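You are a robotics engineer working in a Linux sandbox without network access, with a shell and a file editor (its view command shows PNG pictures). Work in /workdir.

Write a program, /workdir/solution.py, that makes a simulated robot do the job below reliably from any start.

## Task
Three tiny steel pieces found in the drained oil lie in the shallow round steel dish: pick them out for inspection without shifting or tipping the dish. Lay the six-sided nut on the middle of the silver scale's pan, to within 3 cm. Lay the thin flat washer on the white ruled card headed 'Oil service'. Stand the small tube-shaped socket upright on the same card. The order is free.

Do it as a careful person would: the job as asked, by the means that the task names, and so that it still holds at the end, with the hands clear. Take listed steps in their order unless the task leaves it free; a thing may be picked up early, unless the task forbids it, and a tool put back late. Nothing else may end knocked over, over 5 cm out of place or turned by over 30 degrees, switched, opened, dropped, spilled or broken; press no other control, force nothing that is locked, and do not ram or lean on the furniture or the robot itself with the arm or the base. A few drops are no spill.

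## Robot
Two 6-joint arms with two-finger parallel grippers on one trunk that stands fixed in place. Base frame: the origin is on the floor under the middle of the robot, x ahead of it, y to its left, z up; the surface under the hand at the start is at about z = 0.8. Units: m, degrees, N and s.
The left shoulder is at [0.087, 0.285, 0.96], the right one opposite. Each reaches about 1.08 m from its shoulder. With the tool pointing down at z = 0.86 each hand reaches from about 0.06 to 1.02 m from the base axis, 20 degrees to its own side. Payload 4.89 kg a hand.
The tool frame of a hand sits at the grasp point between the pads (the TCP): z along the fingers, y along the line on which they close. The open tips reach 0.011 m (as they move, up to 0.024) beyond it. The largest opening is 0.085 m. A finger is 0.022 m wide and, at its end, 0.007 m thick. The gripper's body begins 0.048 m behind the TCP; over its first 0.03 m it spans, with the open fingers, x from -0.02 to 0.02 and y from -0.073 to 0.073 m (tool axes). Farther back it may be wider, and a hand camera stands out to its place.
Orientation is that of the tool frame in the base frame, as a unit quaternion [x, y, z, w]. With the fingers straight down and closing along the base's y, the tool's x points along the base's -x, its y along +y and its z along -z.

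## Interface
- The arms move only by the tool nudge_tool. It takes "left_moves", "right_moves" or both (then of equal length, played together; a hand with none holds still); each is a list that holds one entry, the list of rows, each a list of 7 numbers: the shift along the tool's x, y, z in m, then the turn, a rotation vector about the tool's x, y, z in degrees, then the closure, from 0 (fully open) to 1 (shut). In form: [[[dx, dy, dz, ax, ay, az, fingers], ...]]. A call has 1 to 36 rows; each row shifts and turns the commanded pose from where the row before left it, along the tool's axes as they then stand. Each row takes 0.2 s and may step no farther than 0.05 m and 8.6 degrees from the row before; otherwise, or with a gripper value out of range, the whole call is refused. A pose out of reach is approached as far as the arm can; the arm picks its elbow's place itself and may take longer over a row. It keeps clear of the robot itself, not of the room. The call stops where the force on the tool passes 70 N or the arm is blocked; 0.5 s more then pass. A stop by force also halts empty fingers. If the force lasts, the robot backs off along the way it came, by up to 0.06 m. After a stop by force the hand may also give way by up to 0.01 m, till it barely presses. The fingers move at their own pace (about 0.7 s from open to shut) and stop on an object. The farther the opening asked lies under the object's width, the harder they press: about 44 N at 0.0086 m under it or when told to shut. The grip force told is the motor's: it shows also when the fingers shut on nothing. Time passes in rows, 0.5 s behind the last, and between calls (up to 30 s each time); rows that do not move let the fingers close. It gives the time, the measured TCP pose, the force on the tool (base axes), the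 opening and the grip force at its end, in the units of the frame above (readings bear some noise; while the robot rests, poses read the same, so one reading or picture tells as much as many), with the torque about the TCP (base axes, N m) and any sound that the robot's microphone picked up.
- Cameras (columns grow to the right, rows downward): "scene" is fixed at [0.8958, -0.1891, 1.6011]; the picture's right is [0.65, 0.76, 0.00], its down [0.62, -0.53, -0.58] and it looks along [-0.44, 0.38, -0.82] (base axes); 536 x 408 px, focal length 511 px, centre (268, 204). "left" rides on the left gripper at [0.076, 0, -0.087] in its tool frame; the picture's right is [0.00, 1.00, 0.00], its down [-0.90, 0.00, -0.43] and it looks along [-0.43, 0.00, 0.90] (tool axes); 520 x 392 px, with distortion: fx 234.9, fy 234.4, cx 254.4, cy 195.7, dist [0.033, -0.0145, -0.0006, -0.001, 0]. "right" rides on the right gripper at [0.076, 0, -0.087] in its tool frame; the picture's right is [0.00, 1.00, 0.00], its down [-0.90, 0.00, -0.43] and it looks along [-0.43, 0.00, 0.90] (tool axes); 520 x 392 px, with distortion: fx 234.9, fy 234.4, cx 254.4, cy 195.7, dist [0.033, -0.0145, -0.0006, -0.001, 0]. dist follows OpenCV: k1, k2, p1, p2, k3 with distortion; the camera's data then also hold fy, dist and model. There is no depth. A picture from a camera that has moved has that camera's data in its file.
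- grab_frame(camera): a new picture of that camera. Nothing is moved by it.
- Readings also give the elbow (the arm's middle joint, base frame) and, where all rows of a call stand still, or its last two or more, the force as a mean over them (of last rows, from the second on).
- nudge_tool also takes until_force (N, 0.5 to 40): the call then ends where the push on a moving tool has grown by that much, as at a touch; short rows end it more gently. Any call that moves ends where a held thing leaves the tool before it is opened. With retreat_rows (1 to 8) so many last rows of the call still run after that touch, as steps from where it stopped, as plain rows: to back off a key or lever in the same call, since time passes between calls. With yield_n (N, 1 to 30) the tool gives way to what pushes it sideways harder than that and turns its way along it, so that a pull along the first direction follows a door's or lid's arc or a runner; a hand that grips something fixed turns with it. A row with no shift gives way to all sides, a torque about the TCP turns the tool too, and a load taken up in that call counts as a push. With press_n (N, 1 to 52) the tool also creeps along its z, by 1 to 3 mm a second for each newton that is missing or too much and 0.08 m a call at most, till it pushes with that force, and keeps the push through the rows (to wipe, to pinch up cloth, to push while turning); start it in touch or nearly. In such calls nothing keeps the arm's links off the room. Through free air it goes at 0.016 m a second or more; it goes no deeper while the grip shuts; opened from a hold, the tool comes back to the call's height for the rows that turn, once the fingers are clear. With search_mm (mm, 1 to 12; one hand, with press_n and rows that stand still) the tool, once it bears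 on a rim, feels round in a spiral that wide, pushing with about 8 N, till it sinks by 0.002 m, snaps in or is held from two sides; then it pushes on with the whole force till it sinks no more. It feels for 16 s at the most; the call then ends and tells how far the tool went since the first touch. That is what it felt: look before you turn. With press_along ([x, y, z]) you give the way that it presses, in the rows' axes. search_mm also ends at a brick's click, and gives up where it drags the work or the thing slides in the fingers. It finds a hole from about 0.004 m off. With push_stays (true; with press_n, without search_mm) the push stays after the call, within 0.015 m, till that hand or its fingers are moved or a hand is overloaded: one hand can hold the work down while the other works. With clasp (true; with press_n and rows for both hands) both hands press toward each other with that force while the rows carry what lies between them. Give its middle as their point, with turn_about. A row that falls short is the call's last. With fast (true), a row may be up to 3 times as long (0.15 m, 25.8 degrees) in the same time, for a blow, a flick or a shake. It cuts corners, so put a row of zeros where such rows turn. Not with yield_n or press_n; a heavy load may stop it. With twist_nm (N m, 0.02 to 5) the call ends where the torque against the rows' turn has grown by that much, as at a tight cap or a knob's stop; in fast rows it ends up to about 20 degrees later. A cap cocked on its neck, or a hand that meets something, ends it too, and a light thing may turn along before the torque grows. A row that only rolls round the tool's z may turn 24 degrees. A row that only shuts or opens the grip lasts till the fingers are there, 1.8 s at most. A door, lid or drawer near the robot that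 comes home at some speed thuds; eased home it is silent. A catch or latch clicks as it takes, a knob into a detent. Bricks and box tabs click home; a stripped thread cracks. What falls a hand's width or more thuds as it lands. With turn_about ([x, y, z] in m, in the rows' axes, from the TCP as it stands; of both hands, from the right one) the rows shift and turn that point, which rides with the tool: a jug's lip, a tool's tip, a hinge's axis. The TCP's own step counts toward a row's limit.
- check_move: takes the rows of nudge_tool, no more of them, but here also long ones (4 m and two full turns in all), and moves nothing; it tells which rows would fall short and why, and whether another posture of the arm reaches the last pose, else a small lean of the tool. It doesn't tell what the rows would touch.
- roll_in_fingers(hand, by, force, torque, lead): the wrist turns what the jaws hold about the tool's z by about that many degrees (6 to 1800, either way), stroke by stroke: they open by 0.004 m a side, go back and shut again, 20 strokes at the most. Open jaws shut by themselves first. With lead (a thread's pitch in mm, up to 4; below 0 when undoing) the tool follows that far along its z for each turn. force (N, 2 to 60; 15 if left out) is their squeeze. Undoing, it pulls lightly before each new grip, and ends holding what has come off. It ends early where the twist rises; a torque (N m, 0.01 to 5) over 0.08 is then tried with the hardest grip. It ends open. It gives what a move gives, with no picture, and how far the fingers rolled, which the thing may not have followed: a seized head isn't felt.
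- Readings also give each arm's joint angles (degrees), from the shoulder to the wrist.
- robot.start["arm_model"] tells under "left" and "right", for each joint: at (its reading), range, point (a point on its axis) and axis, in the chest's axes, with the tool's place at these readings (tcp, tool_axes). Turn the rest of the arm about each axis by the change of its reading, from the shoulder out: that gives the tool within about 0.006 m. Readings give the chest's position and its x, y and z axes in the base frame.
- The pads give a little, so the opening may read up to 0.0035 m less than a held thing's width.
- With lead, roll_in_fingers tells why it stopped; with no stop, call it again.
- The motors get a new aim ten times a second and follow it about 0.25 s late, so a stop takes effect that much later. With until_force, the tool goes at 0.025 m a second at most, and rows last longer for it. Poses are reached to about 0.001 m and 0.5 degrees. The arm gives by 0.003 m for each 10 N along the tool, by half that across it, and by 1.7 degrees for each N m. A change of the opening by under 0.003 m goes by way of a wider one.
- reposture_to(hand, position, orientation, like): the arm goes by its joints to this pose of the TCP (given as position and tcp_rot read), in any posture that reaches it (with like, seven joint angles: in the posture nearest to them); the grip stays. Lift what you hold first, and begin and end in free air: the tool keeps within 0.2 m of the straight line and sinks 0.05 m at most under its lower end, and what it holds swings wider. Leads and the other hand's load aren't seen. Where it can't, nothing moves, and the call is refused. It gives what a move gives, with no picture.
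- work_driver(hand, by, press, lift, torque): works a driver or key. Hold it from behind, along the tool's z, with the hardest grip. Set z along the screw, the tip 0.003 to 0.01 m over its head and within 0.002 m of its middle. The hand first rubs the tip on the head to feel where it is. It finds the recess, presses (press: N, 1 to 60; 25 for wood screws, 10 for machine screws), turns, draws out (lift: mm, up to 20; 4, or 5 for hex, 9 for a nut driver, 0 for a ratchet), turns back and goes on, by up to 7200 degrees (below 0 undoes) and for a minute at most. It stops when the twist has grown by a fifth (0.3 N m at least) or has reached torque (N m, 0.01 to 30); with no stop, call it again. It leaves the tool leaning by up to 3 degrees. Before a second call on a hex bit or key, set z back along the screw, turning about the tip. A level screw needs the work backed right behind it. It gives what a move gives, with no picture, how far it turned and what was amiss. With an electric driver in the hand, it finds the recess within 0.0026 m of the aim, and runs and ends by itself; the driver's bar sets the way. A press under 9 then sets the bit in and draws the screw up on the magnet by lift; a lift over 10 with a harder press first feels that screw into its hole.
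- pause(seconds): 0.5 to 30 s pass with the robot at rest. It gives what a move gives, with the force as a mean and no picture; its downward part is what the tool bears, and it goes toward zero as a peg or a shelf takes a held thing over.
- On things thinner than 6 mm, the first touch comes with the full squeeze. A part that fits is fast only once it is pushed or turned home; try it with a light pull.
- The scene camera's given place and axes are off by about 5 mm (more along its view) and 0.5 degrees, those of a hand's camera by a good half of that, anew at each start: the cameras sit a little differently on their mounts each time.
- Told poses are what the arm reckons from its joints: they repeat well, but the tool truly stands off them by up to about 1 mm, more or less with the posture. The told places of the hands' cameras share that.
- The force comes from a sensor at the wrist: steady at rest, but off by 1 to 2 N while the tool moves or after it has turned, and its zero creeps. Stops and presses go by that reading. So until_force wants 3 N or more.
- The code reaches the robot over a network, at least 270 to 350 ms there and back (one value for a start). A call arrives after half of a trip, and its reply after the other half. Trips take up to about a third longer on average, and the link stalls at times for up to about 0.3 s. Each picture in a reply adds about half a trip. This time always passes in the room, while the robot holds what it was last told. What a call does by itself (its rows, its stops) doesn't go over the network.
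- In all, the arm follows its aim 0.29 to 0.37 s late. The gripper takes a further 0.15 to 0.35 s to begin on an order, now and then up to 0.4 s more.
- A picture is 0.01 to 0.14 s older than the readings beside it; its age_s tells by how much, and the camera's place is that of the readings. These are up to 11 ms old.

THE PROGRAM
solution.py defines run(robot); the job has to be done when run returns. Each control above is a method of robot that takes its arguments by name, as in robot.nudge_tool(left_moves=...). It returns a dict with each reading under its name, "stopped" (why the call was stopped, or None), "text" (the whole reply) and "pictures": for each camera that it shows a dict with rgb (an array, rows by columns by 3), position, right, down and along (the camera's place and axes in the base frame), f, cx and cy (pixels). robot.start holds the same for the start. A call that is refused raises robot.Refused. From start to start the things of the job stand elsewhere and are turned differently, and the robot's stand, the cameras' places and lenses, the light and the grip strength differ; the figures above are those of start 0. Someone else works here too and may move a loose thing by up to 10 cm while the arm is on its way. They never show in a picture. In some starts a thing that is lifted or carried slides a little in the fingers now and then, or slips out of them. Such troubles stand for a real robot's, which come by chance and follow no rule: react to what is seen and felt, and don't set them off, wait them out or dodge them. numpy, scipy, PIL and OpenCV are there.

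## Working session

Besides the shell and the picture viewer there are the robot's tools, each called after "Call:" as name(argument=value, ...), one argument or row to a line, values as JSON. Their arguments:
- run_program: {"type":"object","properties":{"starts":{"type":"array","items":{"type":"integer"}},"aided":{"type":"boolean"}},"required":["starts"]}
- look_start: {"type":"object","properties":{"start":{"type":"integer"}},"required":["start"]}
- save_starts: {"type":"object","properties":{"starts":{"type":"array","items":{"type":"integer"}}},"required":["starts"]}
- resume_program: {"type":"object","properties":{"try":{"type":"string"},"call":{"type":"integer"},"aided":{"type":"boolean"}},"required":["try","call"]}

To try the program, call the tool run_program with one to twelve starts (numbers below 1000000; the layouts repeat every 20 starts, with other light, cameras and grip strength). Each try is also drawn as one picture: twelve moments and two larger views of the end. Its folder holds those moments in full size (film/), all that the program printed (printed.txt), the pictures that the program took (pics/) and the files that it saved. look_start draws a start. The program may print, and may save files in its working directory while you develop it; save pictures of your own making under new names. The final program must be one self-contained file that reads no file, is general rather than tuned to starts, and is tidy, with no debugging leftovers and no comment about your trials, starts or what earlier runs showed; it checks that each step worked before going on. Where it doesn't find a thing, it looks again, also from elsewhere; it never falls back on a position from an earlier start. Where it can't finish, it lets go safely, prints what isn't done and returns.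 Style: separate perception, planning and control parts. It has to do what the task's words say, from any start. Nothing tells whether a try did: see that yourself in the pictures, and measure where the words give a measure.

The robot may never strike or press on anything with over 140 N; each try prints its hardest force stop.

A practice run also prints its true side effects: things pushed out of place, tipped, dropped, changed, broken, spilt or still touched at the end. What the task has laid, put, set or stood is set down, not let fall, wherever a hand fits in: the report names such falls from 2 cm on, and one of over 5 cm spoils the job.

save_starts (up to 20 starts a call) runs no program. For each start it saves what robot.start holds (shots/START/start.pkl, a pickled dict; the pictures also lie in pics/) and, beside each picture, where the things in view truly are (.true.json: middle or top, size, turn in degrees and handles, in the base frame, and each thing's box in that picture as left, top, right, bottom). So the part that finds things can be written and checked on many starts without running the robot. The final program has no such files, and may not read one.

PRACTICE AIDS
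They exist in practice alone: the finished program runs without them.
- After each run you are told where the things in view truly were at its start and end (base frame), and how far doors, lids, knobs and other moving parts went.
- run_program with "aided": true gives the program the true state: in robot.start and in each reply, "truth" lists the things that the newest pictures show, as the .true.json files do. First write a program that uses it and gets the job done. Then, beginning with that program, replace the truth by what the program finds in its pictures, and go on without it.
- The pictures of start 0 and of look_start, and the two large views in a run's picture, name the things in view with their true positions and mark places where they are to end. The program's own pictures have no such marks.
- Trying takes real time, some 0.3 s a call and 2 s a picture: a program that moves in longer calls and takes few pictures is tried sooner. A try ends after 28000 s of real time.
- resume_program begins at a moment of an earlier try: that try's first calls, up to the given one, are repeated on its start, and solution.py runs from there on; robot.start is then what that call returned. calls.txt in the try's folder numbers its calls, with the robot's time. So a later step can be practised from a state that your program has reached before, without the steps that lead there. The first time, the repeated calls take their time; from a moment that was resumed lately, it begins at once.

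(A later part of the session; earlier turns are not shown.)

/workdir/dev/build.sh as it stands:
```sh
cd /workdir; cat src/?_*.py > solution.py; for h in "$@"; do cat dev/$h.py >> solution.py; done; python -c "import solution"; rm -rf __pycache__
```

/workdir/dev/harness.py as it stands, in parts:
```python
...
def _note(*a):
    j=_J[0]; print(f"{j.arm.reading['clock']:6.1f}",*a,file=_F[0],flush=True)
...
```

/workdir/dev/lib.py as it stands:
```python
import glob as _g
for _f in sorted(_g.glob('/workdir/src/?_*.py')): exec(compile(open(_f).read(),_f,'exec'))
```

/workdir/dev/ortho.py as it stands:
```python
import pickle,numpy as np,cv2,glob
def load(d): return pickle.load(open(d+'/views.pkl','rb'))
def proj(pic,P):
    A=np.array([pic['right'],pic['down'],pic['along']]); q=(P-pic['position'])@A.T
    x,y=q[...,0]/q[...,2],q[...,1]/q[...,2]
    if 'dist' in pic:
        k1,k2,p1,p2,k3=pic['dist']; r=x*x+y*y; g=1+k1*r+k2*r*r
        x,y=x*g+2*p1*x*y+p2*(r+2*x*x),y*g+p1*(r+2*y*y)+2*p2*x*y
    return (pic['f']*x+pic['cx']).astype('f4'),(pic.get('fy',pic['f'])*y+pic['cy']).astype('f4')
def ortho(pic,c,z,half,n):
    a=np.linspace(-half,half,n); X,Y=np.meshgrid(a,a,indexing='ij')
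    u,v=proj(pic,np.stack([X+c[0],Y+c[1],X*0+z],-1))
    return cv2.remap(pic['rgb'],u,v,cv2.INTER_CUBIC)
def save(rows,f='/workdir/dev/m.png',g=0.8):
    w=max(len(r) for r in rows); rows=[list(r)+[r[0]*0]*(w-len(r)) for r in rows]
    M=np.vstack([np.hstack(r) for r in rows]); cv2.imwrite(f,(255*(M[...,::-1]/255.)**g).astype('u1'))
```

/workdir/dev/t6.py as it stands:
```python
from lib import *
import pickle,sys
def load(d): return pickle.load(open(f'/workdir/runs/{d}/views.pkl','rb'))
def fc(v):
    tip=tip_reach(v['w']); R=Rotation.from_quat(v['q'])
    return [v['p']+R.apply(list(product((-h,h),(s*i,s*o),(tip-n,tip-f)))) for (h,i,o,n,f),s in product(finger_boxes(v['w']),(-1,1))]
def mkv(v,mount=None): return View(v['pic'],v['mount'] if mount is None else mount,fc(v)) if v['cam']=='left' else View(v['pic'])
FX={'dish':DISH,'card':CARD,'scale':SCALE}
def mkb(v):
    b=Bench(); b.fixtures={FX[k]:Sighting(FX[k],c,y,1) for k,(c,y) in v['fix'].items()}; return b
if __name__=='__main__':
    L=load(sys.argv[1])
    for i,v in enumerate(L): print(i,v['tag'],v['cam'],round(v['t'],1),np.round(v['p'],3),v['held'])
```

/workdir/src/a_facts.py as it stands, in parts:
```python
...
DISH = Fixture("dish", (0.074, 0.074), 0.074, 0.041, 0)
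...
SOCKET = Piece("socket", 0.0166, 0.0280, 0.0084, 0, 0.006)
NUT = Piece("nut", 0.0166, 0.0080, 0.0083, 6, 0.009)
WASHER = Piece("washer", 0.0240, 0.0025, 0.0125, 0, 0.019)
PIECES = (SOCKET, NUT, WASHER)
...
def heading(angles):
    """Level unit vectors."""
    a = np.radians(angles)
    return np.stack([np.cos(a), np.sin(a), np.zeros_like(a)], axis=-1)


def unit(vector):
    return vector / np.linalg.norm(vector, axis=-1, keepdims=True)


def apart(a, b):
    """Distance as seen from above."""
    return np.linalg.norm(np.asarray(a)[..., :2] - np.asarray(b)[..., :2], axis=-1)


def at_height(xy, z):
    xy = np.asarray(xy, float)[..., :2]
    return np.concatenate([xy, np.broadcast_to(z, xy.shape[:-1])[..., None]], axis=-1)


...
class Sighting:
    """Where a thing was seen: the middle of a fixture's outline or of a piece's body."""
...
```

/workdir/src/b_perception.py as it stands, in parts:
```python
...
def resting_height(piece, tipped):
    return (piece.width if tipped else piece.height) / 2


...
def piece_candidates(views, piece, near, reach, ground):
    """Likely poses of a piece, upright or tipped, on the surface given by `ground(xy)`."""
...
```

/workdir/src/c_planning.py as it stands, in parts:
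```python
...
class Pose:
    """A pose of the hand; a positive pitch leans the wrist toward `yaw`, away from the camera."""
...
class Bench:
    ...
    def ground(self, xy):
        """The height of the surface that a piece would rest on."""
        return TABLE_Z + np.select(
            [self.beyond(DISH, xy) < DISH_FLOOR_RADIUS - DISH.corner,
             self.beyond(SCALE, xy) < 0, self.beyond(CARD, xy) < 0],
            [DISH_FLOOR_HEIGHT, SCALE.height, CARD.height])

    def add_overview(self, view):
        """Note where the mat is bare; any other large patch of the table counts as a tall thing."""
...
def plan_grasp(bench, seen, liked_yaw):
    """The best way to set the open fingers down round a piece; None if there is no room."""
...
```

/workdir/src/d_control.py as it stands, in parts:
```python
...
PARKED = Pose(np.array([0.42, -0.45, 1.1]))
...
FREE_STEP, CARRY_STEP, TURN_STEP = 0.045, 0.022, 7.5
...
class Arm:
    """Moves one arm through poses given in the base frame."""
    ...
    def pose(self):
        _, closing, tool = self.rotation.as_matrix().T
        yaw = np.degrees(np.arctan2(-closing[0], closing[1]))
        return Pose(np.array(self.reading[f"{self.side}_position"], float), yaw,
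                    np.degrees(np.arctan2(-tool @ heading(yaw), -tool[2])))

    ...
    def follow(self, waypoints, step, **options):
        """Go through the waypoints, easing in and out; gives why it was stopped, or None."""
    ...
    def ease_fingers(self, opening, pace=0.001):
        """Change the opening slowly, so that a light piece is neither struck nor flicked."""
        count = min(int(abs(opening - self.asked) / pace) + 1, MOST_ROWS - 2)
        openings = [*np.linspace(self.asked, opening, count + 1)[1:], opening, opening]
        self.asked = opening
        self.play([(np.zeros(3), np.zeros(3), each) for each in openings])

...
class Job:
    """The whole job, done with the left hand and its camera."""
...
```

```bash
cd /workdir/dev; cat > t7.py <<'E'
from t6 import *
from ortho import save
L=load('006_start38')
for i0 in (32,36,40,47):
    vs=[mkv(v) for v in L[i0:i0+3]]; b=mkb(L[i0]); c=b.fixtures[DISH].centre
    C=sorted([p for pc in PIECES for p in piece_candidates(vs,pc,c,0.058,b.ground)],key=lambda p:-p.score)[:9]
    print(i0); [print('   ',p.thing.name,p.tipped,p.centre.round(4),round(p.yaw),round(p.score,2)) for p in C]
save([[L[i]['pic']['rgb'] for i in r] for r in ((32,33,34),(18,45,58))])
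E
python t7.py
```

```text
32
    washer False [0.5713 0.0117 0.8152] 0 0.68
    washer False [0.5726 0.0099 0.8152] 0 0.43
    washer False [0.5699 0.0094 0.8152] 0 0.42
    nut True [ 0.556  -0.0387  0.8223] 24 0.38
    socket True [ 0.5573 -0.031   0.8223] 293 0.38
    nut False [ 0.58   -0.0478  0.818 ] 28 0.36
    nut True [ 0.5601 -0.037   0.8223] 20 0.32
    socket True [0.5678 0.0132 0.8223] 286 0.24
    nut True [ 0.5591 -0.0258  0.8223] 24 0.24
36
    washer False [0.5712 0.0117 0.8152] 0 0.62
    nut True [ 0.554  -0.0408  0.8223] 22 0.42
    socket True [ 0.5555 -0.0332  0.8223] 292 0.39
    washer False [0.5716 0.0094 0.8152] 0 0.39
    washer False [0.5689 0.0104 0.8152] 0 0.37
    washer False [0.5736 0.0112 0.8152] 0 0.36
    nut True [ 0.5609 -0.0383  0.8223] 26 0.34
    nut False [ 0.5802 -0.0477  0.818 ] 32 0.34
    socket True [ 0.5592 -0.0427  0.8223] 112 0.27
40
    washer False [0.5712 0.0117 0.8152] 0 0.63
    socket True [ 0.555  -0.035   0.8223] 292 0.44
    washer False [0.5716 0.0094 0.8152] 0 0.43
    nut True [ 0.5538 -0.0413  0.8223] 18 0.42
    washer False [0.5689 0.0104 0.8152] 0 0.4
    nut False [ 0.5798 -0.0479  0.818 ] 26 0.37
    washer False [0.5736 0.011  0.8152] 0 0.36
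    nut True [ 0.5608 -0.0392  0.8223] 20 0.35
    socket True [ 0.5586 -0.0443  0.8223] 112 0.31
47
    washer False [0.5713 0.0118 0.8152] 0 0.66
    socket True [ 0.5552 -0.0353  0.8223] 290 0.42
    washer False [0.5716 0.0094 0.8152] 0 0.41
    nut True [ 0.5532 -0.0422  0.8223] 22 0.39
    washer False [0.5736 0.0114 0.8152] 0 0.38
    washer False [0.5694 0.0094 0.8152] 0 0.38
    nut True [ 0.56   -0.0395  0.8223] 22 0.34
    washer False [0.5694 0.0146 0.8152] 0 0.29
    nut True [ 0.5492 -0.0312  0.8223] 20 0.28
```

View /workdir/dev/m.png

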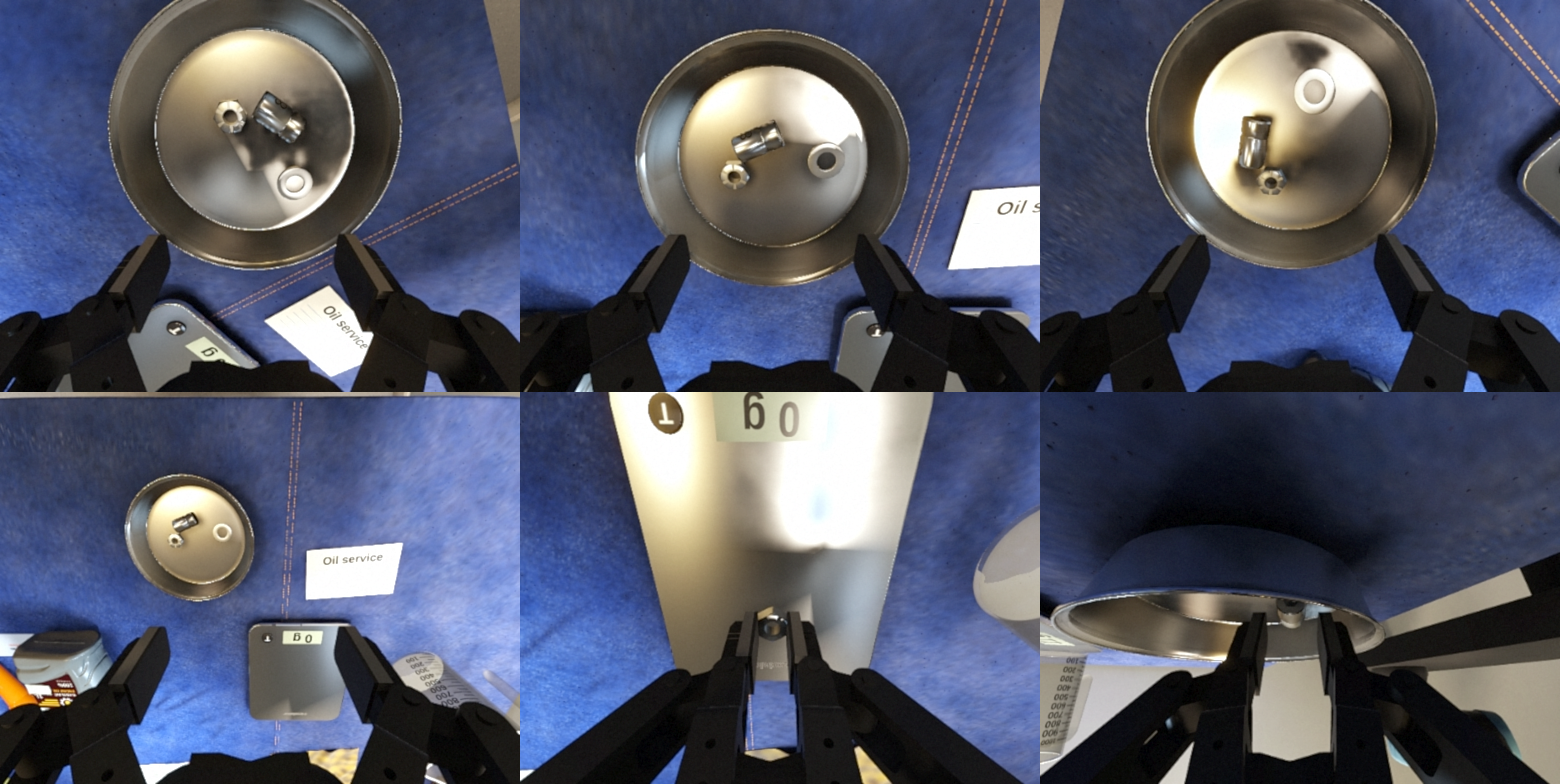

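```bash
cd /workdir; for s in 31 32 38 39; do echo == $s; grep -B1 -A2 ' pick -> ' runs/006_start$s/log.txt | grep ' mv ' | cut -c1-200; done; cat > dev/t8.py <<'E'
from t6 import *
import time
L=load('006_start38'); b=mkb(L[20])
for v in L:
    if v['cam']=='left' and v['p'][2]>1.02: b.add_overview(mkv(v,L[-1]['mount']))
c=b.fixtures[DISH].centre; rng=np.random.default_rng(0)
for pc,tp in ((SOCKET,0),(SOCKET,1),(NUT,0),(NUT,1),(WASHER,0)):
  o=[]
  for r in (0.02,0.035,0.045,0.0615-pc.width/2,0.0655+pc.width/2,0.085,0.1,0.12):
    n=0;t=time.time()
    for k in range(12):
        a=rng.uniform(0,360); p=c+r*heading(a); yaw=rng.uniform(0,360)
        if pc is SOCKET and tp and .05<r<.08: yaw=a+90+180*(k%2)
        s=Sighting(pc,at_height(p,b.ground(p)+resting_height(pc,tp)),yaw,1,bool(tp))
        n+=plan_grasp(b,s,0) is not None
    o.append(f'{r:.3f}:{n}')
  print(pc.name,tp,*o,round((time.time()-t)/12,2))
E
cd dev; python t8.py
```

```text
== 31
  56.0       mv 24 [0.5848, 0.0647, 0.8416] [0.4, 0.6, 0.7] 0.0147 33.0 
  63.2       mv 18 [0.541, 0.3413, 0.8706] [-0.6, -0.6, -0.2] 0.0147 32.8  [ 0.     -0.0003 -0.0116] 0
 112.7       mv 21 [0.6149, 0.0253, 0.8391] [-0.2, 0.0, -0.2] 0.0165 19.0 
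 118.4       mv 19 [0.8729, 0.201, 0.8825] [-0.5, 0.0, -0.1] 0.0165 18.9  [ 0.0001  0.     -0.0215] 0
 179.9       mv 19 [0.6346, 0.0742, 0.8381] [-0.3, 0.0, 2.0] 0.0237 12.5 
 187.9       mv 18 [0.5103, 0.3106, 0.8657] [1.1, 0.0, -0.1] 0.0237 12.9  [ 0.0007  0.0004 -0.0227] 0
== 32
  55.2       mv 24 [0.5036, 0.1145, 0.8419] [0.1, 0.5, 0.0] 0.0149 30.5 
  62.3       mv 16 [0.5034, 0.3425, 0.8689] [0.4, -0.2, -0.9] 0.0149 30.8  [-0.0004  0.0005 -0.0139] 0
 128.4       mv 21 [0.5039, 0.1036, 0.8385] [-0.2, 0.2, -0.5] 0.0158 18.6 
 134.2       mv 19 [0.789, 0.2511, 0.8825] [-0.5, -0.5, -1.5] 0.0158 17.9  [ 0.     -0.0001 -0.0205] 0
 195.3       mv 19 [0.5522, 0.1247, 0.8378] [-0.4, 0.2, 3.0] 0.0238 14.0 
 201.9       mv 14 [0.5378, 0.3177, 0.8657] [-0.1, 0.7, 1.8] 0.0238 13.9  [ 0.0002  0.0003 -0.0227] 0
== 38
  59.2       mv 24 [0.55, -0.0075, 0.8415] [0.3, 0.1, -0.5] 0.0176 17.1 
  65.6       mv 16 [0.572, 0.052, 0.902] [0.8, -0.8, -0.2] 0.0112 0.1 stopped in row 8 (left hand): the held thing left the tool;  [-0.015 -0.084 -0.081] 90
 215.7       mv 21 [0.5798, -0.0476, 0.8421] [0.4, -0.7, -0.2] 0.0164 19.7 
 221.7       mv 19 [0.8381, 0.1274, 0.8861] [-1.1, -1.0, 0.8] 0.016 19.8  [ 0.0009 -0.0004 -0.0261] 1
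 267.0       mv 19 [0.572, 0.0068, 0.8379] [-0.2, 0.4, 2.5] 0.0236 11.1 
 273.7       mv 15 [0.6393, 0.1702, 0.8655] [-1.3, -0.9, 2.6] 0.0232 11.1  [-0.0053 -0.0002 -0.0225] 0
 324.2       mv 24 [0.5595, -0.0484, 0.8411] [0.4, 0.2, 0.2] 0.0164 19.8 
 330.8       mv 35 [0.6497, 0.2126, 0.8699] [1.1, -3.3, -6.4] 0.0148 19.8  [-0.0207  0.0004 -0.0149] 2
== 39
  54.3       mv 24 [0.4991, -0.0172, 0.8411] [-0.2, -0.1, -0.9] 0.0149 22.9 
  60.5       mv 23 [0.596, 0.3508, 0.8696] [-0.3, -1.1, -1.6] 0.0149 22.8  [ 0.002   0.0002 -0.0126] 0
 110.7       mv 21 [0.5297, -0.0562, 0.8381] [0.1, 0.1, -0.3] 0.0161 22.6 
 116.5       mv 19 [0.7848, 0.1181, 0.8822] [0.4, -1.7, -4.2] 0.0161 23.3  [ 0.0012 -0.0001 -0.0202] 0
 177.4       mv 19 [0.5489, -0.0074, 0.8373] [-0.2, 0.5, 2.5] 0.0235 10.7 
 183.4       mv 21 [0.5602, 0.3299, 0.8649] [-0.2, 1.2, 1.4] 0.0235 10.5  [ 0.0008  0.0001 -0.0229] 0
socket 0 0.020:12 0.035:12 0.045:12 0.053:0 0.074:0 0.085:12 0.100:12 0.120:12 0.15
socket 1 0.020:11 0.035:10 0.045:2 0.053:0 0.074:0 0.085:2 0.100:7 0.120:10 0.0
nut 0 0.020:12 0.035:12 0.045:10 0.053:0 0.074:0 0.085:11 0.100:12 0.120:12 0.02
nut 1 0.020:12 0.035:11 0.045:5 0.053:1 0.074:2 0.085:4 0.100:12 0.120:11 0.0
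washer 0 0.020:12 0.035:12 0.045:12 0.050:0 0.077:7 0.085:12 0.100:12 0.120:12 0.14
```

```bash
cd /workdir; python - <<'E'
import cv2,numpy as np
cv2.imwrite('dev/m.png',np.hstack([cv2.resize(cv2.imread(f'runs/006_start{s}/map.png')[::-1,::-1],None,fx=1.4,fy=1.4) for s in (31,32,38,39)]))
E
```

```text
(no output)
```

View /workdir/dev/m.png

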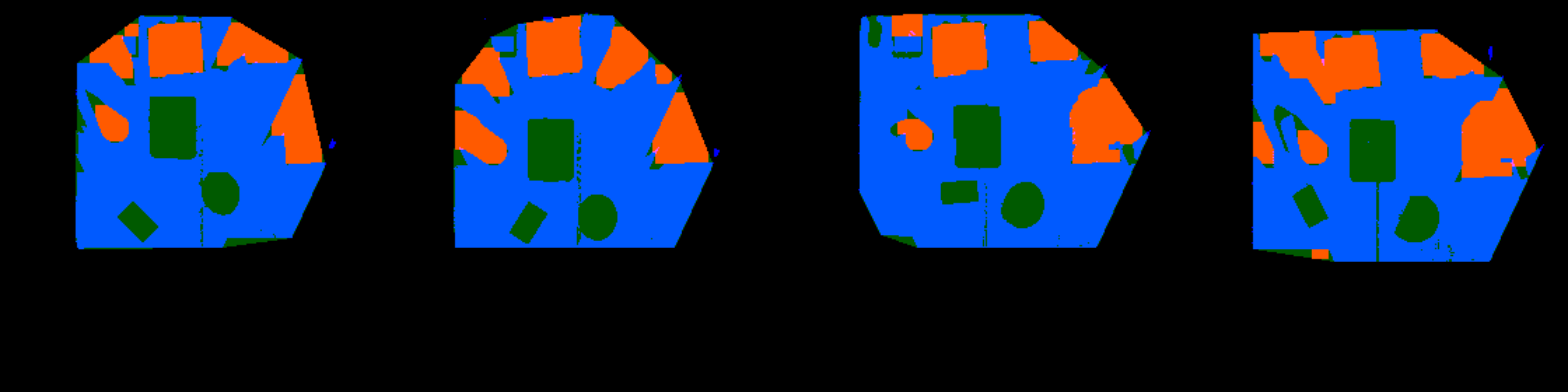

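```bash
cd /workdir; python - <<'E'
import pickle,sys,numpy as np
sys.path.insert(0,'dev')
L=pickle.load(open('runs/006_start38/views.pkl','rb'))
for i in (12,34,67):
  for k in ('wrench socket','nut','washer','steel parts dish'): print(i,L[i]['T'][k])
E
ls runs/004_start26 runs/005_start22; grep -h -i 'socket' runs/004_start2*/printed.txt | cut -c1-160 | head -40
```

```text
12 {'name': 'wrench socket', 'centre': [0.55, -0.008, 0.828], 'size': [0.018, 0.018, 0.028], 'yaw': -90.0, 'tilt': 0, 'foot_top_z': [0.814, 0.842]}
12 {'name': 'nut', 'centre': [0.58, -0.048, 0.818], 'size': [0.019, 0.016, 0.008], 'yaw': -90.0, 'tilt': 0, 'foot_top_z': [0.814, 0.822]}
12 {'name': 'washer', 'centre': [0.571, 0.012, 0.815], 'size': [0.024, 0.024, 0.003], 'yaw': -89.0, 'tilt': 0, 'foot_top_z': [0.814, 0.817]}
12 {'name': 'steel parts dish', 'centre': [0.58, -0.023, 0.821], 'size': [0.15, 0.146, 0.042], 'yaw': -90.0, 'tilt': 0, 'foot_top_z': [0.8, 0.842]}
34 {'name': 'wrench socket', 'centre': [0.557, -0.032, 0.821], 'size': [0.018, 0.018, 0.028], 'yaw': -157.0, 'tilt': 90, 'foot_top_z': [0.809, 0.834]}
34 {'name': 'nut', 'centre': [0.58, -0.048, 0.818], 'size': [0.019, 0.016, 0.008], 'yaw': -90.0, 'tilt': 0, 'foot_top_z': [0.814, 0.822]}
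34 {'name': 'washer', 'centre': [0.571, 0.012, 0.815], 'size': [0.024, 0.024, 0.003], 'yaw': -89.0, 'tilt': 0, 'foot_top_z': [0.814, 0.817]}
34 {'name': 'steel parts dish', 'centre': [0.58, -0.023, 0.821], 'size': [0.15, 0.146, 0.042], 'yaw': -90.0, 'tilt': 0, 'foot_top_z': [0.8, 0.842]}
67 {'name': 'wrench socket', 'centre': [0.628, 0.212, 0.816], 'size': [0.018, 0.018, 0.028], 'yaw': 122.0, 'tilt': 0, 'foot_top_z': [0.802, 0.83]}
67 {'name': 'nut', 'centre': [0.839, 0.127, 0.822], 'size': [0.019, 0.016, 0.008], 'yaw': -60.0, 'tilt': 0, 'foot_top_z': [0.818, 0.826]}
67 {'name': 'washer', 'centre': [0.634, 0.168, 0.803], 'size': [0.024, 0.024, 0.003], 'yaw': -15.0, 'tilt': 0, 'foot_top_z': [0.802, 0.805]}
67 {'name': 'steel parts dish', 'centre': [0.58, -0.023, 0.821], 'size': [0.15, 0.146, 0.042], 'yaw': -90.0, 'tilt': 0, 'foot_top_z': [0.8, 0.842]}
runs/004_start26:
calls.txt
film
film.png
log.txt
pics
printed.txt
solution.py
views.pkl

runs/005_start22:
calls.txt
film
film.png
log.txt
pics
printed.txt
solution.py
wrench socket [0.001 0.    0.015] 0
wrench socket [0.001 0.    0.015] 0
wrench socket [ 0.001 -0.     0.015] 0
wrench socket [-0.002  0.001  0.015] 0
wrench socket [0.    0.    0.015] 0
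MOVED wrench socket [ 0.5   -0.041  0.828] [ 0.512 -0.041  0.83 ] -90.0 -88.0 42 t 102.2 tcp [ 0.5291 -0.0323  0.8527]
MOVED wrench socket [ 0.512 -0.04   0.83 ] [ 0.514 -0.043  0.823] -88.0 -88.0 88 t 104.8 tcp [ 0.5279 -0.032   0.845 ]
MOVED wrench socket [ 0.514 -0.043  0.823] [ 0.521 -0.043  0.824] -88.0 -88.0 90 t 108.1 tcp [ 0.528  -0.0321  0.8454]
MOVED wrench socket [ 0.521 -0.043  0.824] [ 0.518 -0.053  0.821] -88.0 -87.0 90 t 109.8 tcp [ 0.528  -0.0321  0.8718]
LOST wrench socket 166.7 [ 0.5181 -0.0528  0.8728] {'name': 'wrench socket', 'centre': [0.516, -0.056, 0.821], 'size': [0.018, 0.018, 0.028], 'yaw': -106.0, 'ti
wrench socket [-0.    -0.     0.009] 90
MOVED wrench socket [0.465 0.115 0.828] [0.44  0.241 0.828] -90.0 -80.0 0 t 79.7 tcp [0.4328 0.3481 0.873 ]
wrench socket [ 0.001 -0.     0.015] 0
wrench socket [0.002 0.011 0.027] 0
wrench socket [-0.002  0.     0.015] 0
```

```bash
cd /workdir; head -c 1500 runs/004_start23/printed.txt; echo; head -30 runs/004_start23/log.txt | cut -c1-200;  head -12 runs/005_start24/log.txt | cut -c1-200; head -12 runs/005_start24/printed.txt | cut -c1-200
```

```text
nut [0.    0.    0.004] 0
washer [ 0.    -0.001  0.003] 0
wrench socket [ 0.001 -0.     0.015] 0

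5.6 [0.4983, 0.2958, 0.9797] [-0.5, 3.5, 2.5] 0.0852 0.0  None None []
9.0 [0.5205, 0.3243, 0.9798] [-0.6, -1.0, 0.4] 0.0852 0.1  None None []
12.4 [0.4988, 0.3518, 0.9795] [0.3, -3.0, -2.5] 0.0852 0.1  None None []
16.0 [0.8468, 0.1396, 0.9789] [-0.3, 0.3, 0.2] 0.0852 0.0  None None []
18.9 [0.6121, -0.0096, 0.9789] [0.4, 0.4, 0.5] 0.0852 0.0  None None []
21.9 [0.601, -0.0476, 0.8759] [-0.9, 2.8, 1.9] 0.0852 0.2  None None []
24.9 [0.6097, -0.0109, 0.8747] [-0.3, -0.9, -0.4] 0.0852 0.1  None None []
27.9 [0.6002, 0.0247, 0.8747] [0.2, -2.4, -2.1] 0.0852 0.1  None None []
33.1 [0.5801, -0.0364, 0.8798] [-1.0, 4.3, 2.8] 0.03 0.1  None None []
35.1 [0.5796, -0.0359, 0.8499] [-1.2, 3.1, 3.2] 0.03 0.0  None None []
38.5 [0.5797, -0.0358, 0.8376] [0.1, -0.3, 0.7] 0.03 0.1 stopped in row 10 (left hand): the force on the tool changed by as muc None None []
39.6 [0.5797, -0.0358, 0.8376] [-0.2, -0.4, 0.2] 0.03 0.0  None None []
41.4 [0.58, -0.0359, 0.8385] [0.0, 0.1, 0.3] 0.0161 14.0  nut (array([ 0.    , -0.0001, -0.0205]), 0) []
43.1 [0.58, -0.0359, 0.8726] [-0.2, -0.1, -1.3] 0.0161 14.0  nut (array([ 0.    , -0.0001, -0.0206]), 0) []
46.7 [0.8385, 0.1381, 0.873] [0.4, -3.3, -3.5] 0.0161 13.5  nut (array([ 0.0005, -0.0001, -0.021 ]), 0) []
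48.6 [0.8384, 0.1394, 0.852] [0.7, -2.9, -2.6] 0.0161 14.0  nut (array([-0.0004, -0.0004, -0.021 ]), 0) []
51.2 [0.8381, 0.1392, 0.8425] [0.4, 0.1, 1.0] 0.0161 14.0 stopped in row 9 (left hand): the force on the tool changed by as much nut (array([-0.0001, -0.0002, -0.0205]), 0) []
52.4 [0.8381, 0.1392, 0.8425] [0.2, 0.1, 0.3] 0.0161 13.5  nut (array([-0.0001, -0.0002, -0.0205]), 0) []
54.0 [0.8381, 0.1392, 0.8425] [0.4, 0.4, 0.6] 0.0295 0.1  nut (array([-0.0001, -0.0002, -0.0205]), 0) []
55.5 [0.8378, 0.1394, 0.8804] [0.3, -0.5, -0.6] 0.0295 0.1  nut (array([ 0.0002, -0.0004, -0.0584]), 0) []
57.3 [0.8684, 0.139, 0.8745] [0.0, -0.2, 0.0] 0.0852 0.1  None None []
59.9 [0.874, 0.1746, 0.8757] [0.9, -2.2, -1.3] 0.0852 0.1  None None []
62.9 [0.5999, 0.0148, 0.8788] [0.8, -2.3, -1.7] 0.0343 0.1  None None []
64.7 [0.6002, 0.0145, 0.8487] [0.2, -1.6, -1.3] 0.0343 0.1  None None []
68.1 [0.6005, 0.014, 0.8373] [-0.1, 0.2, 0.3] 0.0343 0.1 stopped in row 11 (left hand): the force on the tool changed by as muc None None []
69.2 [0.6005, 0.0139, 0.8373] [0.0, 0.2, 0.1] 0.0343 0.1  None None []
71.4 [0.6005, 0.0138, 0.8383] [0.2, 0.1, 0.8] 0.0235 8.6  washer (array([-0.0005,  0.0002, -0.0233]), 1) []
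73.2 [0.5999, 0.0144, 0.8722] [0.3, -0.1, -1.0] 0.0235 9.2  washer (array([ 0.0001, -0.0004, -0.0232]), 1) []
76.7 [0.4693, 0.3117, 0.8717] [0.0, 1.2, 0.8] 0.0235 9.0  washer (array([-0.0003, -0.0007, -0.0227]), 1) []
78.7 [0.4691, 0.3104, 0.835] [-0.2, 1.5, 1.9] 0.0235 8.7  washer (array([-0.0001, -0.0004, -0.023 ]), 1) []
direct True zt 0.838 e [-0.5  1.9] tilt [-0.06 -0.15] (0.0237, 15.7, 2.1, np.float64(0.9), 0) -23.2 0 -90.0 [0.558, 0.05, 0.821]
ramp True zt 0.8383 e [ 0.1 -0.6] tilt [-0.15  0.31] (0.0237, 15.1, 3.2, np.float64(0.4), 0) -24.0 0 -89.0 [0.558, 0.05, 0.821]
ramp_press True zt 0.8382 e [ 0.2 -0.1] tilt [-0.3   0.11] (0.023, 15.4, 8.3, np.float64(0.7), 0) -23.6 1 -87.0 [0.558, 0.05, 0.821]
direct_press True zt 0.838 e [-0.2 -0.4] tilt [ 0.15 -0.06] (0.023, 16.2, 7.0, np.float64(0.9), 0) -23.8 0 -86.0 [0.558, 0.05, 0.821]
direct True zt 0.8383 e [-0.6  1.2] tilt [0.06 0.41] (0.023, 16.1, 2.1, np.float64(0.7), 0) -24.0 0 -85.0 [0.558, 0.05, 0.821]
ramp True zt 0.8381 e [-0.3  2.5] tilt [-0.26 -0.25] (0.023, 14.6, 2.2, np.float64(0.7), 0) -23.4 0 -85.0 [0.558, 0.05, 0.821]
ramp_press True zt 0.8381 e [-0.3  1. ] tilt [0. 0.] (0.023, 15.3, 8.6, np.float64(0.6), 0) -23.9 1 -85.0 [0.558, 0.05, 0.821]
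direct_press True zt 0.8379 e [0.3 1.3] tilt [ 0.26 -0.01] (0.023, 15.8, 6.2, np.float64(1.0), 0) -23.4 0 -85.0 [0.558, 0.05, 0.821]
direct True zt 0.8381 e [-0.4 -1.1] tilt [-0.21 -0.1 ] (0.023, 16.0, 1.2, np.float64(0.9), 0) -24.0 0 -85.0 [0.558, 0.05, 0.821]
ramp True zt 0.8378 e [-0.  -1.3] tilt [ 0.15 -0.06] (0.023, 15.3, 2.7, np.float64(0.9), 0) -24.0 0 -85.0 [0.558, 0.05, 0.821]
ramp_press True zt 0.8382 e [0.4 0.5] tilt [-0.31 -0.15] (0.023, 15.4, 7.2, np.float64(0.7), 0) -23.4 0 -85.0 [0.558, 0.05, 0.821]
direct_press True zt 0.8383 e [ 0.2 -1.9] tilt [-0.09  0.46] (0.023, 15.8, 9.3, np.float64(0.7), 0) -24.2 0 -85.0 [0.558, 0.05, 0.821]
```

```bash
cd /workdir; cat > dev/exp1.py <<'E'

def tc(k): return np.array(_T[k]['centre'])
def _work(self):
    Arm(self.robot, "right").follow([PARKED], FREE_STEP)
    arm=self.arm; c=tc('steel parts dish'); S='wrench socket'
    go=lambda p,y,s=0.03: arm.follow([Pose(np.array(p,float),y)],s)
    go(at_height(c,0.95),0)
    arm.asked=0.028
    go(at_height(tc(S),0.88),0)
    for rel in (range(0,100,10) if c[1]<0.02 else range(5,100,10)):
        y=(_T[S]['yaw']+rel+90)%180-90
        go(at_height(tc(S),0.8416),y,0.01); y0=_T[S]['yaw']
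        arm.ease_fingers(0.006); w=arm.opening,arm.reading['left_finger_force']
        go(at_height(arm.pose.position,0.846),y,0.002)
        _note('GRIP rel',rel,w,arm.opening,'turned',_T[S]['yaw']-y0,tc(S),_T[S]['tilt'])
        go(at_height(arm.pose.position,0.8416),y,0.01); arm.ease_fingers(0.028,0.002)
    go(at_height(arm.pose.position,0.88),0); arm.asked=0
    # push the nut to the wall
    n=tc('nut'); d=unit(at_height(n-c,0)); y=(np.degrees(np.arctan2(d[1],d[0]))+180)%180-90
    go(at_height(n-0.022*d,0.88),y); go(at_height(n-0.022*d,0.8405),y,0.01)
    for r in np.arange(0.026,0.05,0.002):
        go(at_height(c+r*d,0.8405),y,0.004)
        _note('PUSH',round(r,3),'nut r',apart(tc('nut'),tc('steel parts dish')).round(4),_T['nut']['yaw'],_T['nut']['tilt'],tc('nut')[2],'dish',(tc('steel parts dish')-c).round(4))
        if apart(tc('steel parts dish'),c)>0.0025: break
    go(at_height(arm.pose.position,0.88),y)
    # finger against wall, inside and outside
    for a,z,rs in ((0,0.8395,np.arange(0.05,0.07,0.0015)),(0,0.826,np.arange(0.093,0.06,-0.002))):
        c=tc('steel parts dish'); d=heading(a)
        go(at_height(c+rs[0]*d,0.88),-90); go(at_height(c+rs[0]*d,z),-90,0.01)
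        for r in rs:
            go(at_height(c+r*d,z),-90,0.004)
            _note('WALL',z,apart(arm.pose.position,tc('steel parts dish')).round(4),'dish',(tc('steel parts dish')-c).round(4))
            if apart(tc('steel parts dish'),c)>0.0025: break
        go(at_height(arm.pose.position,0.88),-90)
Job.work=_work
E
sh dev/build.sh harness exp1
```

```text
(no output)
```

Call:
run_program(
  starts=[38,31],
  aided=true,
)

```text
start 38: the program ran to its end; ended at 708 s after 75 calls; force stops 0; side effects: socket tipped; parts dish was pushed out of place; parts dish was to be left alone; picture: runs/007_start38/film.png
truly, at the start (base frame, m): nut middle [0.58, -0.048, 0.818], turned -90.0 degrees; kitchen scale pan top [0.838, 0.127, 0.818], turned -90.0 degrees; washer middle [0.6, 0.002, 0.815], turned -90.0 degrees; index card middle [0.632, 0.191, 0.801], turned 94.0 degrees; wrench socket middle [0.55, -0.008, 0.828], turned -90.0 degrees; steel parts dish middle [0.58, -0.023, 0.821], turned -90.0 degrees; measuring jug middle [0.82, 0.347, 0.872], turned 110.0 degrees; short tape strip middle [0.787, -0.26, 0.868], turned -93.0 degrees; kitchen scale tare button middle [0.734, 0.072, 0.819], slid to -0.0 (shut 0.0, open 0.002); taped engine oil bottle middle [0.845, -0.233, 0.835], turned -93.0 degrees; long tape strip middle [0.838, -0.252, 0.868], turned -93.0 degrees; oil type note middle [0.761, -0.334, 0.8], its own corners [[0.739, -0.286, 0.8], [0.738, -0.382, 0.802], [0.783, -0.383, 0.8], [0.784, -0.287, 0.8]], 100% lying open; kinked tape strip middle [0.862, -0.262, 0.867], turned -93.0 degrees; kitchen scale middle [0.82, 0.127, 0.809], turned -90.0 degrees; long funnel middle [0.834, -0.358, 0.824], turned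 118.0 degrees
truly, at the end (base frame, m): nut middle [0.525, -0.041, 0.818], turned -85.0 degrees; kitchen scale pan top [0.838, 0.127, 0.818], turned -90.0 degrees; washer middle [0.512, 0.003, 0.815], turned -69.0 degrees; index card middle [0.632, 0.191, 0.801], turned 94.0 degrees; wrench socket middle [0.475, -0.065, 0.821], turned 165.0 degrees; steel parts dish middle [0.501, -0.027, 0.821], turned -67.0 degrees; kitchen scale tare button middle [0.734, 0.072, 0.819], slid to -0.0 (shut 0.0, open 0.002); short tape strip middle [0.787, -0.26, 0.868], turned -93.0 degrees; kitchen scale middle [0.82, 0.127, 0.809], turned -90.0 degrees; taped engine oil bottle middle [0.845, -0.233, 0.835], turned -93.0 degrees; long tape strip middle [0.838, -0.252, 0.868], turned -93.0 degrees; kinked tape strip middle [0.862, -0.262, 0.867], turned -93.0 degrees; oil type note middle [0.761, -0.334, 0.8], its own corners [[0.739, -0.286, 0.8], [0.738, -0.382, 0.802], [0.783, -0.383, 0.8], [0.784, -0.287, 0.8]], 100% lying open
truly, parts that move: kitchen scale tare button slides from 0 (shut) to 2 (open) mm: -0 at the start, -0 to -0 on the way, -0 at the end
Not done: the socket on the card.
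Not done: the nut on the scale.
Not done: the washer on the card.

start 31: the program ran to its end; ended at 304 s after 75 calls; force stops 0; side effects: socket tipped; parts dish was pushed out of place; parts dish was to be left alone; picture: runs/007_start31/film.png
truly, at the start (base frame, m): nut middle [0.615, 0.025, 0.818], turned -90.0 degrees; kitchen scale pan top [0.873, 0.2, 0.818], turned -90.0 degrees; washer middle [0.635, 0.075, 0.815], turned -90.0 degrees; index card middle [0.526, 0.326, 0.801], turned 46.0 degrees; wrench socket middle [0.585, 0.065, 0.828], turned -90.0 degrees; steel parts dish middle [0.615, 0.05, 0.821], turned -90.0 degrees; measuring jug middle [0.855, 0.42, 0.872], turned 110.0 degrees; kitchen scale tare button middle [0.769, 0.145, 0.819], slid to -0.0 (shut 0.0, open 0.002); short tape strip middle [0.787, -0.26, 0.868], turned -93.0 degrees; kitchen scale middle [0.855, 0.2, 0.809], turned -90.0 degrees; long tape strip middle [0.838, -0.252, 0.868], turned -93.0 degrees; taped engine oil bottle middle [0.845, -0.233, 0.835], turned -93.0 degrees; kinked tape strip middle [0.862, -0.262, 0.867], turned -93.0 degrees
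truly, at the end (base frame, m): nut middle [0.671, 0.064, 0.818], turned 21.0 degrees; kitchen scale pan top [0.873, 0.2, 0.818], turned -90.0 degrees; washer middle [0.655, 0.044, 0.815], turned 43.0 degrees; index card middle [0.526, 0.326, 0.801], turned 46.0 degrees; wrench socket middle [0.693, 0.063, 0.821], turned -39.0 degrees; steel parts dish middle [0.696, 0.017, 0.821], turned 21.0 degrees; kitchen scale tare button middle [0.769, 0.145, 0.819], slid to -0.0 (shut 0.0, open 0.002); kitchen scale middle [0.855, 0.2, 0.809], turned -90.0 degrees; long tape strip middle [0.838, -0.252, 0.868], turned -93.0 degrees; taped engine oil bottle middle [0.845, -0.233, 0.835], turned -93.0 degrees; short tape strip middle [0.787, -0.26, 0.868], turned -93.0 degrees; kinked tape strip middle [0.862, -0.262, 0.867], turned -93.0 degrees; oil bottle cap middle [0.957, -0.224, 0.835], turned -93.0 degrees; oil type note middle [0.761, -0.334, 0.8], its own corners [[0.739, -0.286, 0.8], [0.738, -0.382, 0.802], [0.783, -0.382, 0.8], [0.784, -0.287, 0.8]], 100% lying open; long funnel middle [0.834, -0.357, 0.824], turned 118.0 degrees; measuring jug middle [0.855, 0.42, 0.872], turned 110.0 degrees
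truly, parts that move: kitchen scale tare button slides from 0 (shut) to 2 (open) mm: -0 at the start, -0 to -0 on the way, -0 at the end
Not done: the socket on the card.
Not done: the nut on the scale.
Not done: the washer on the card.
```

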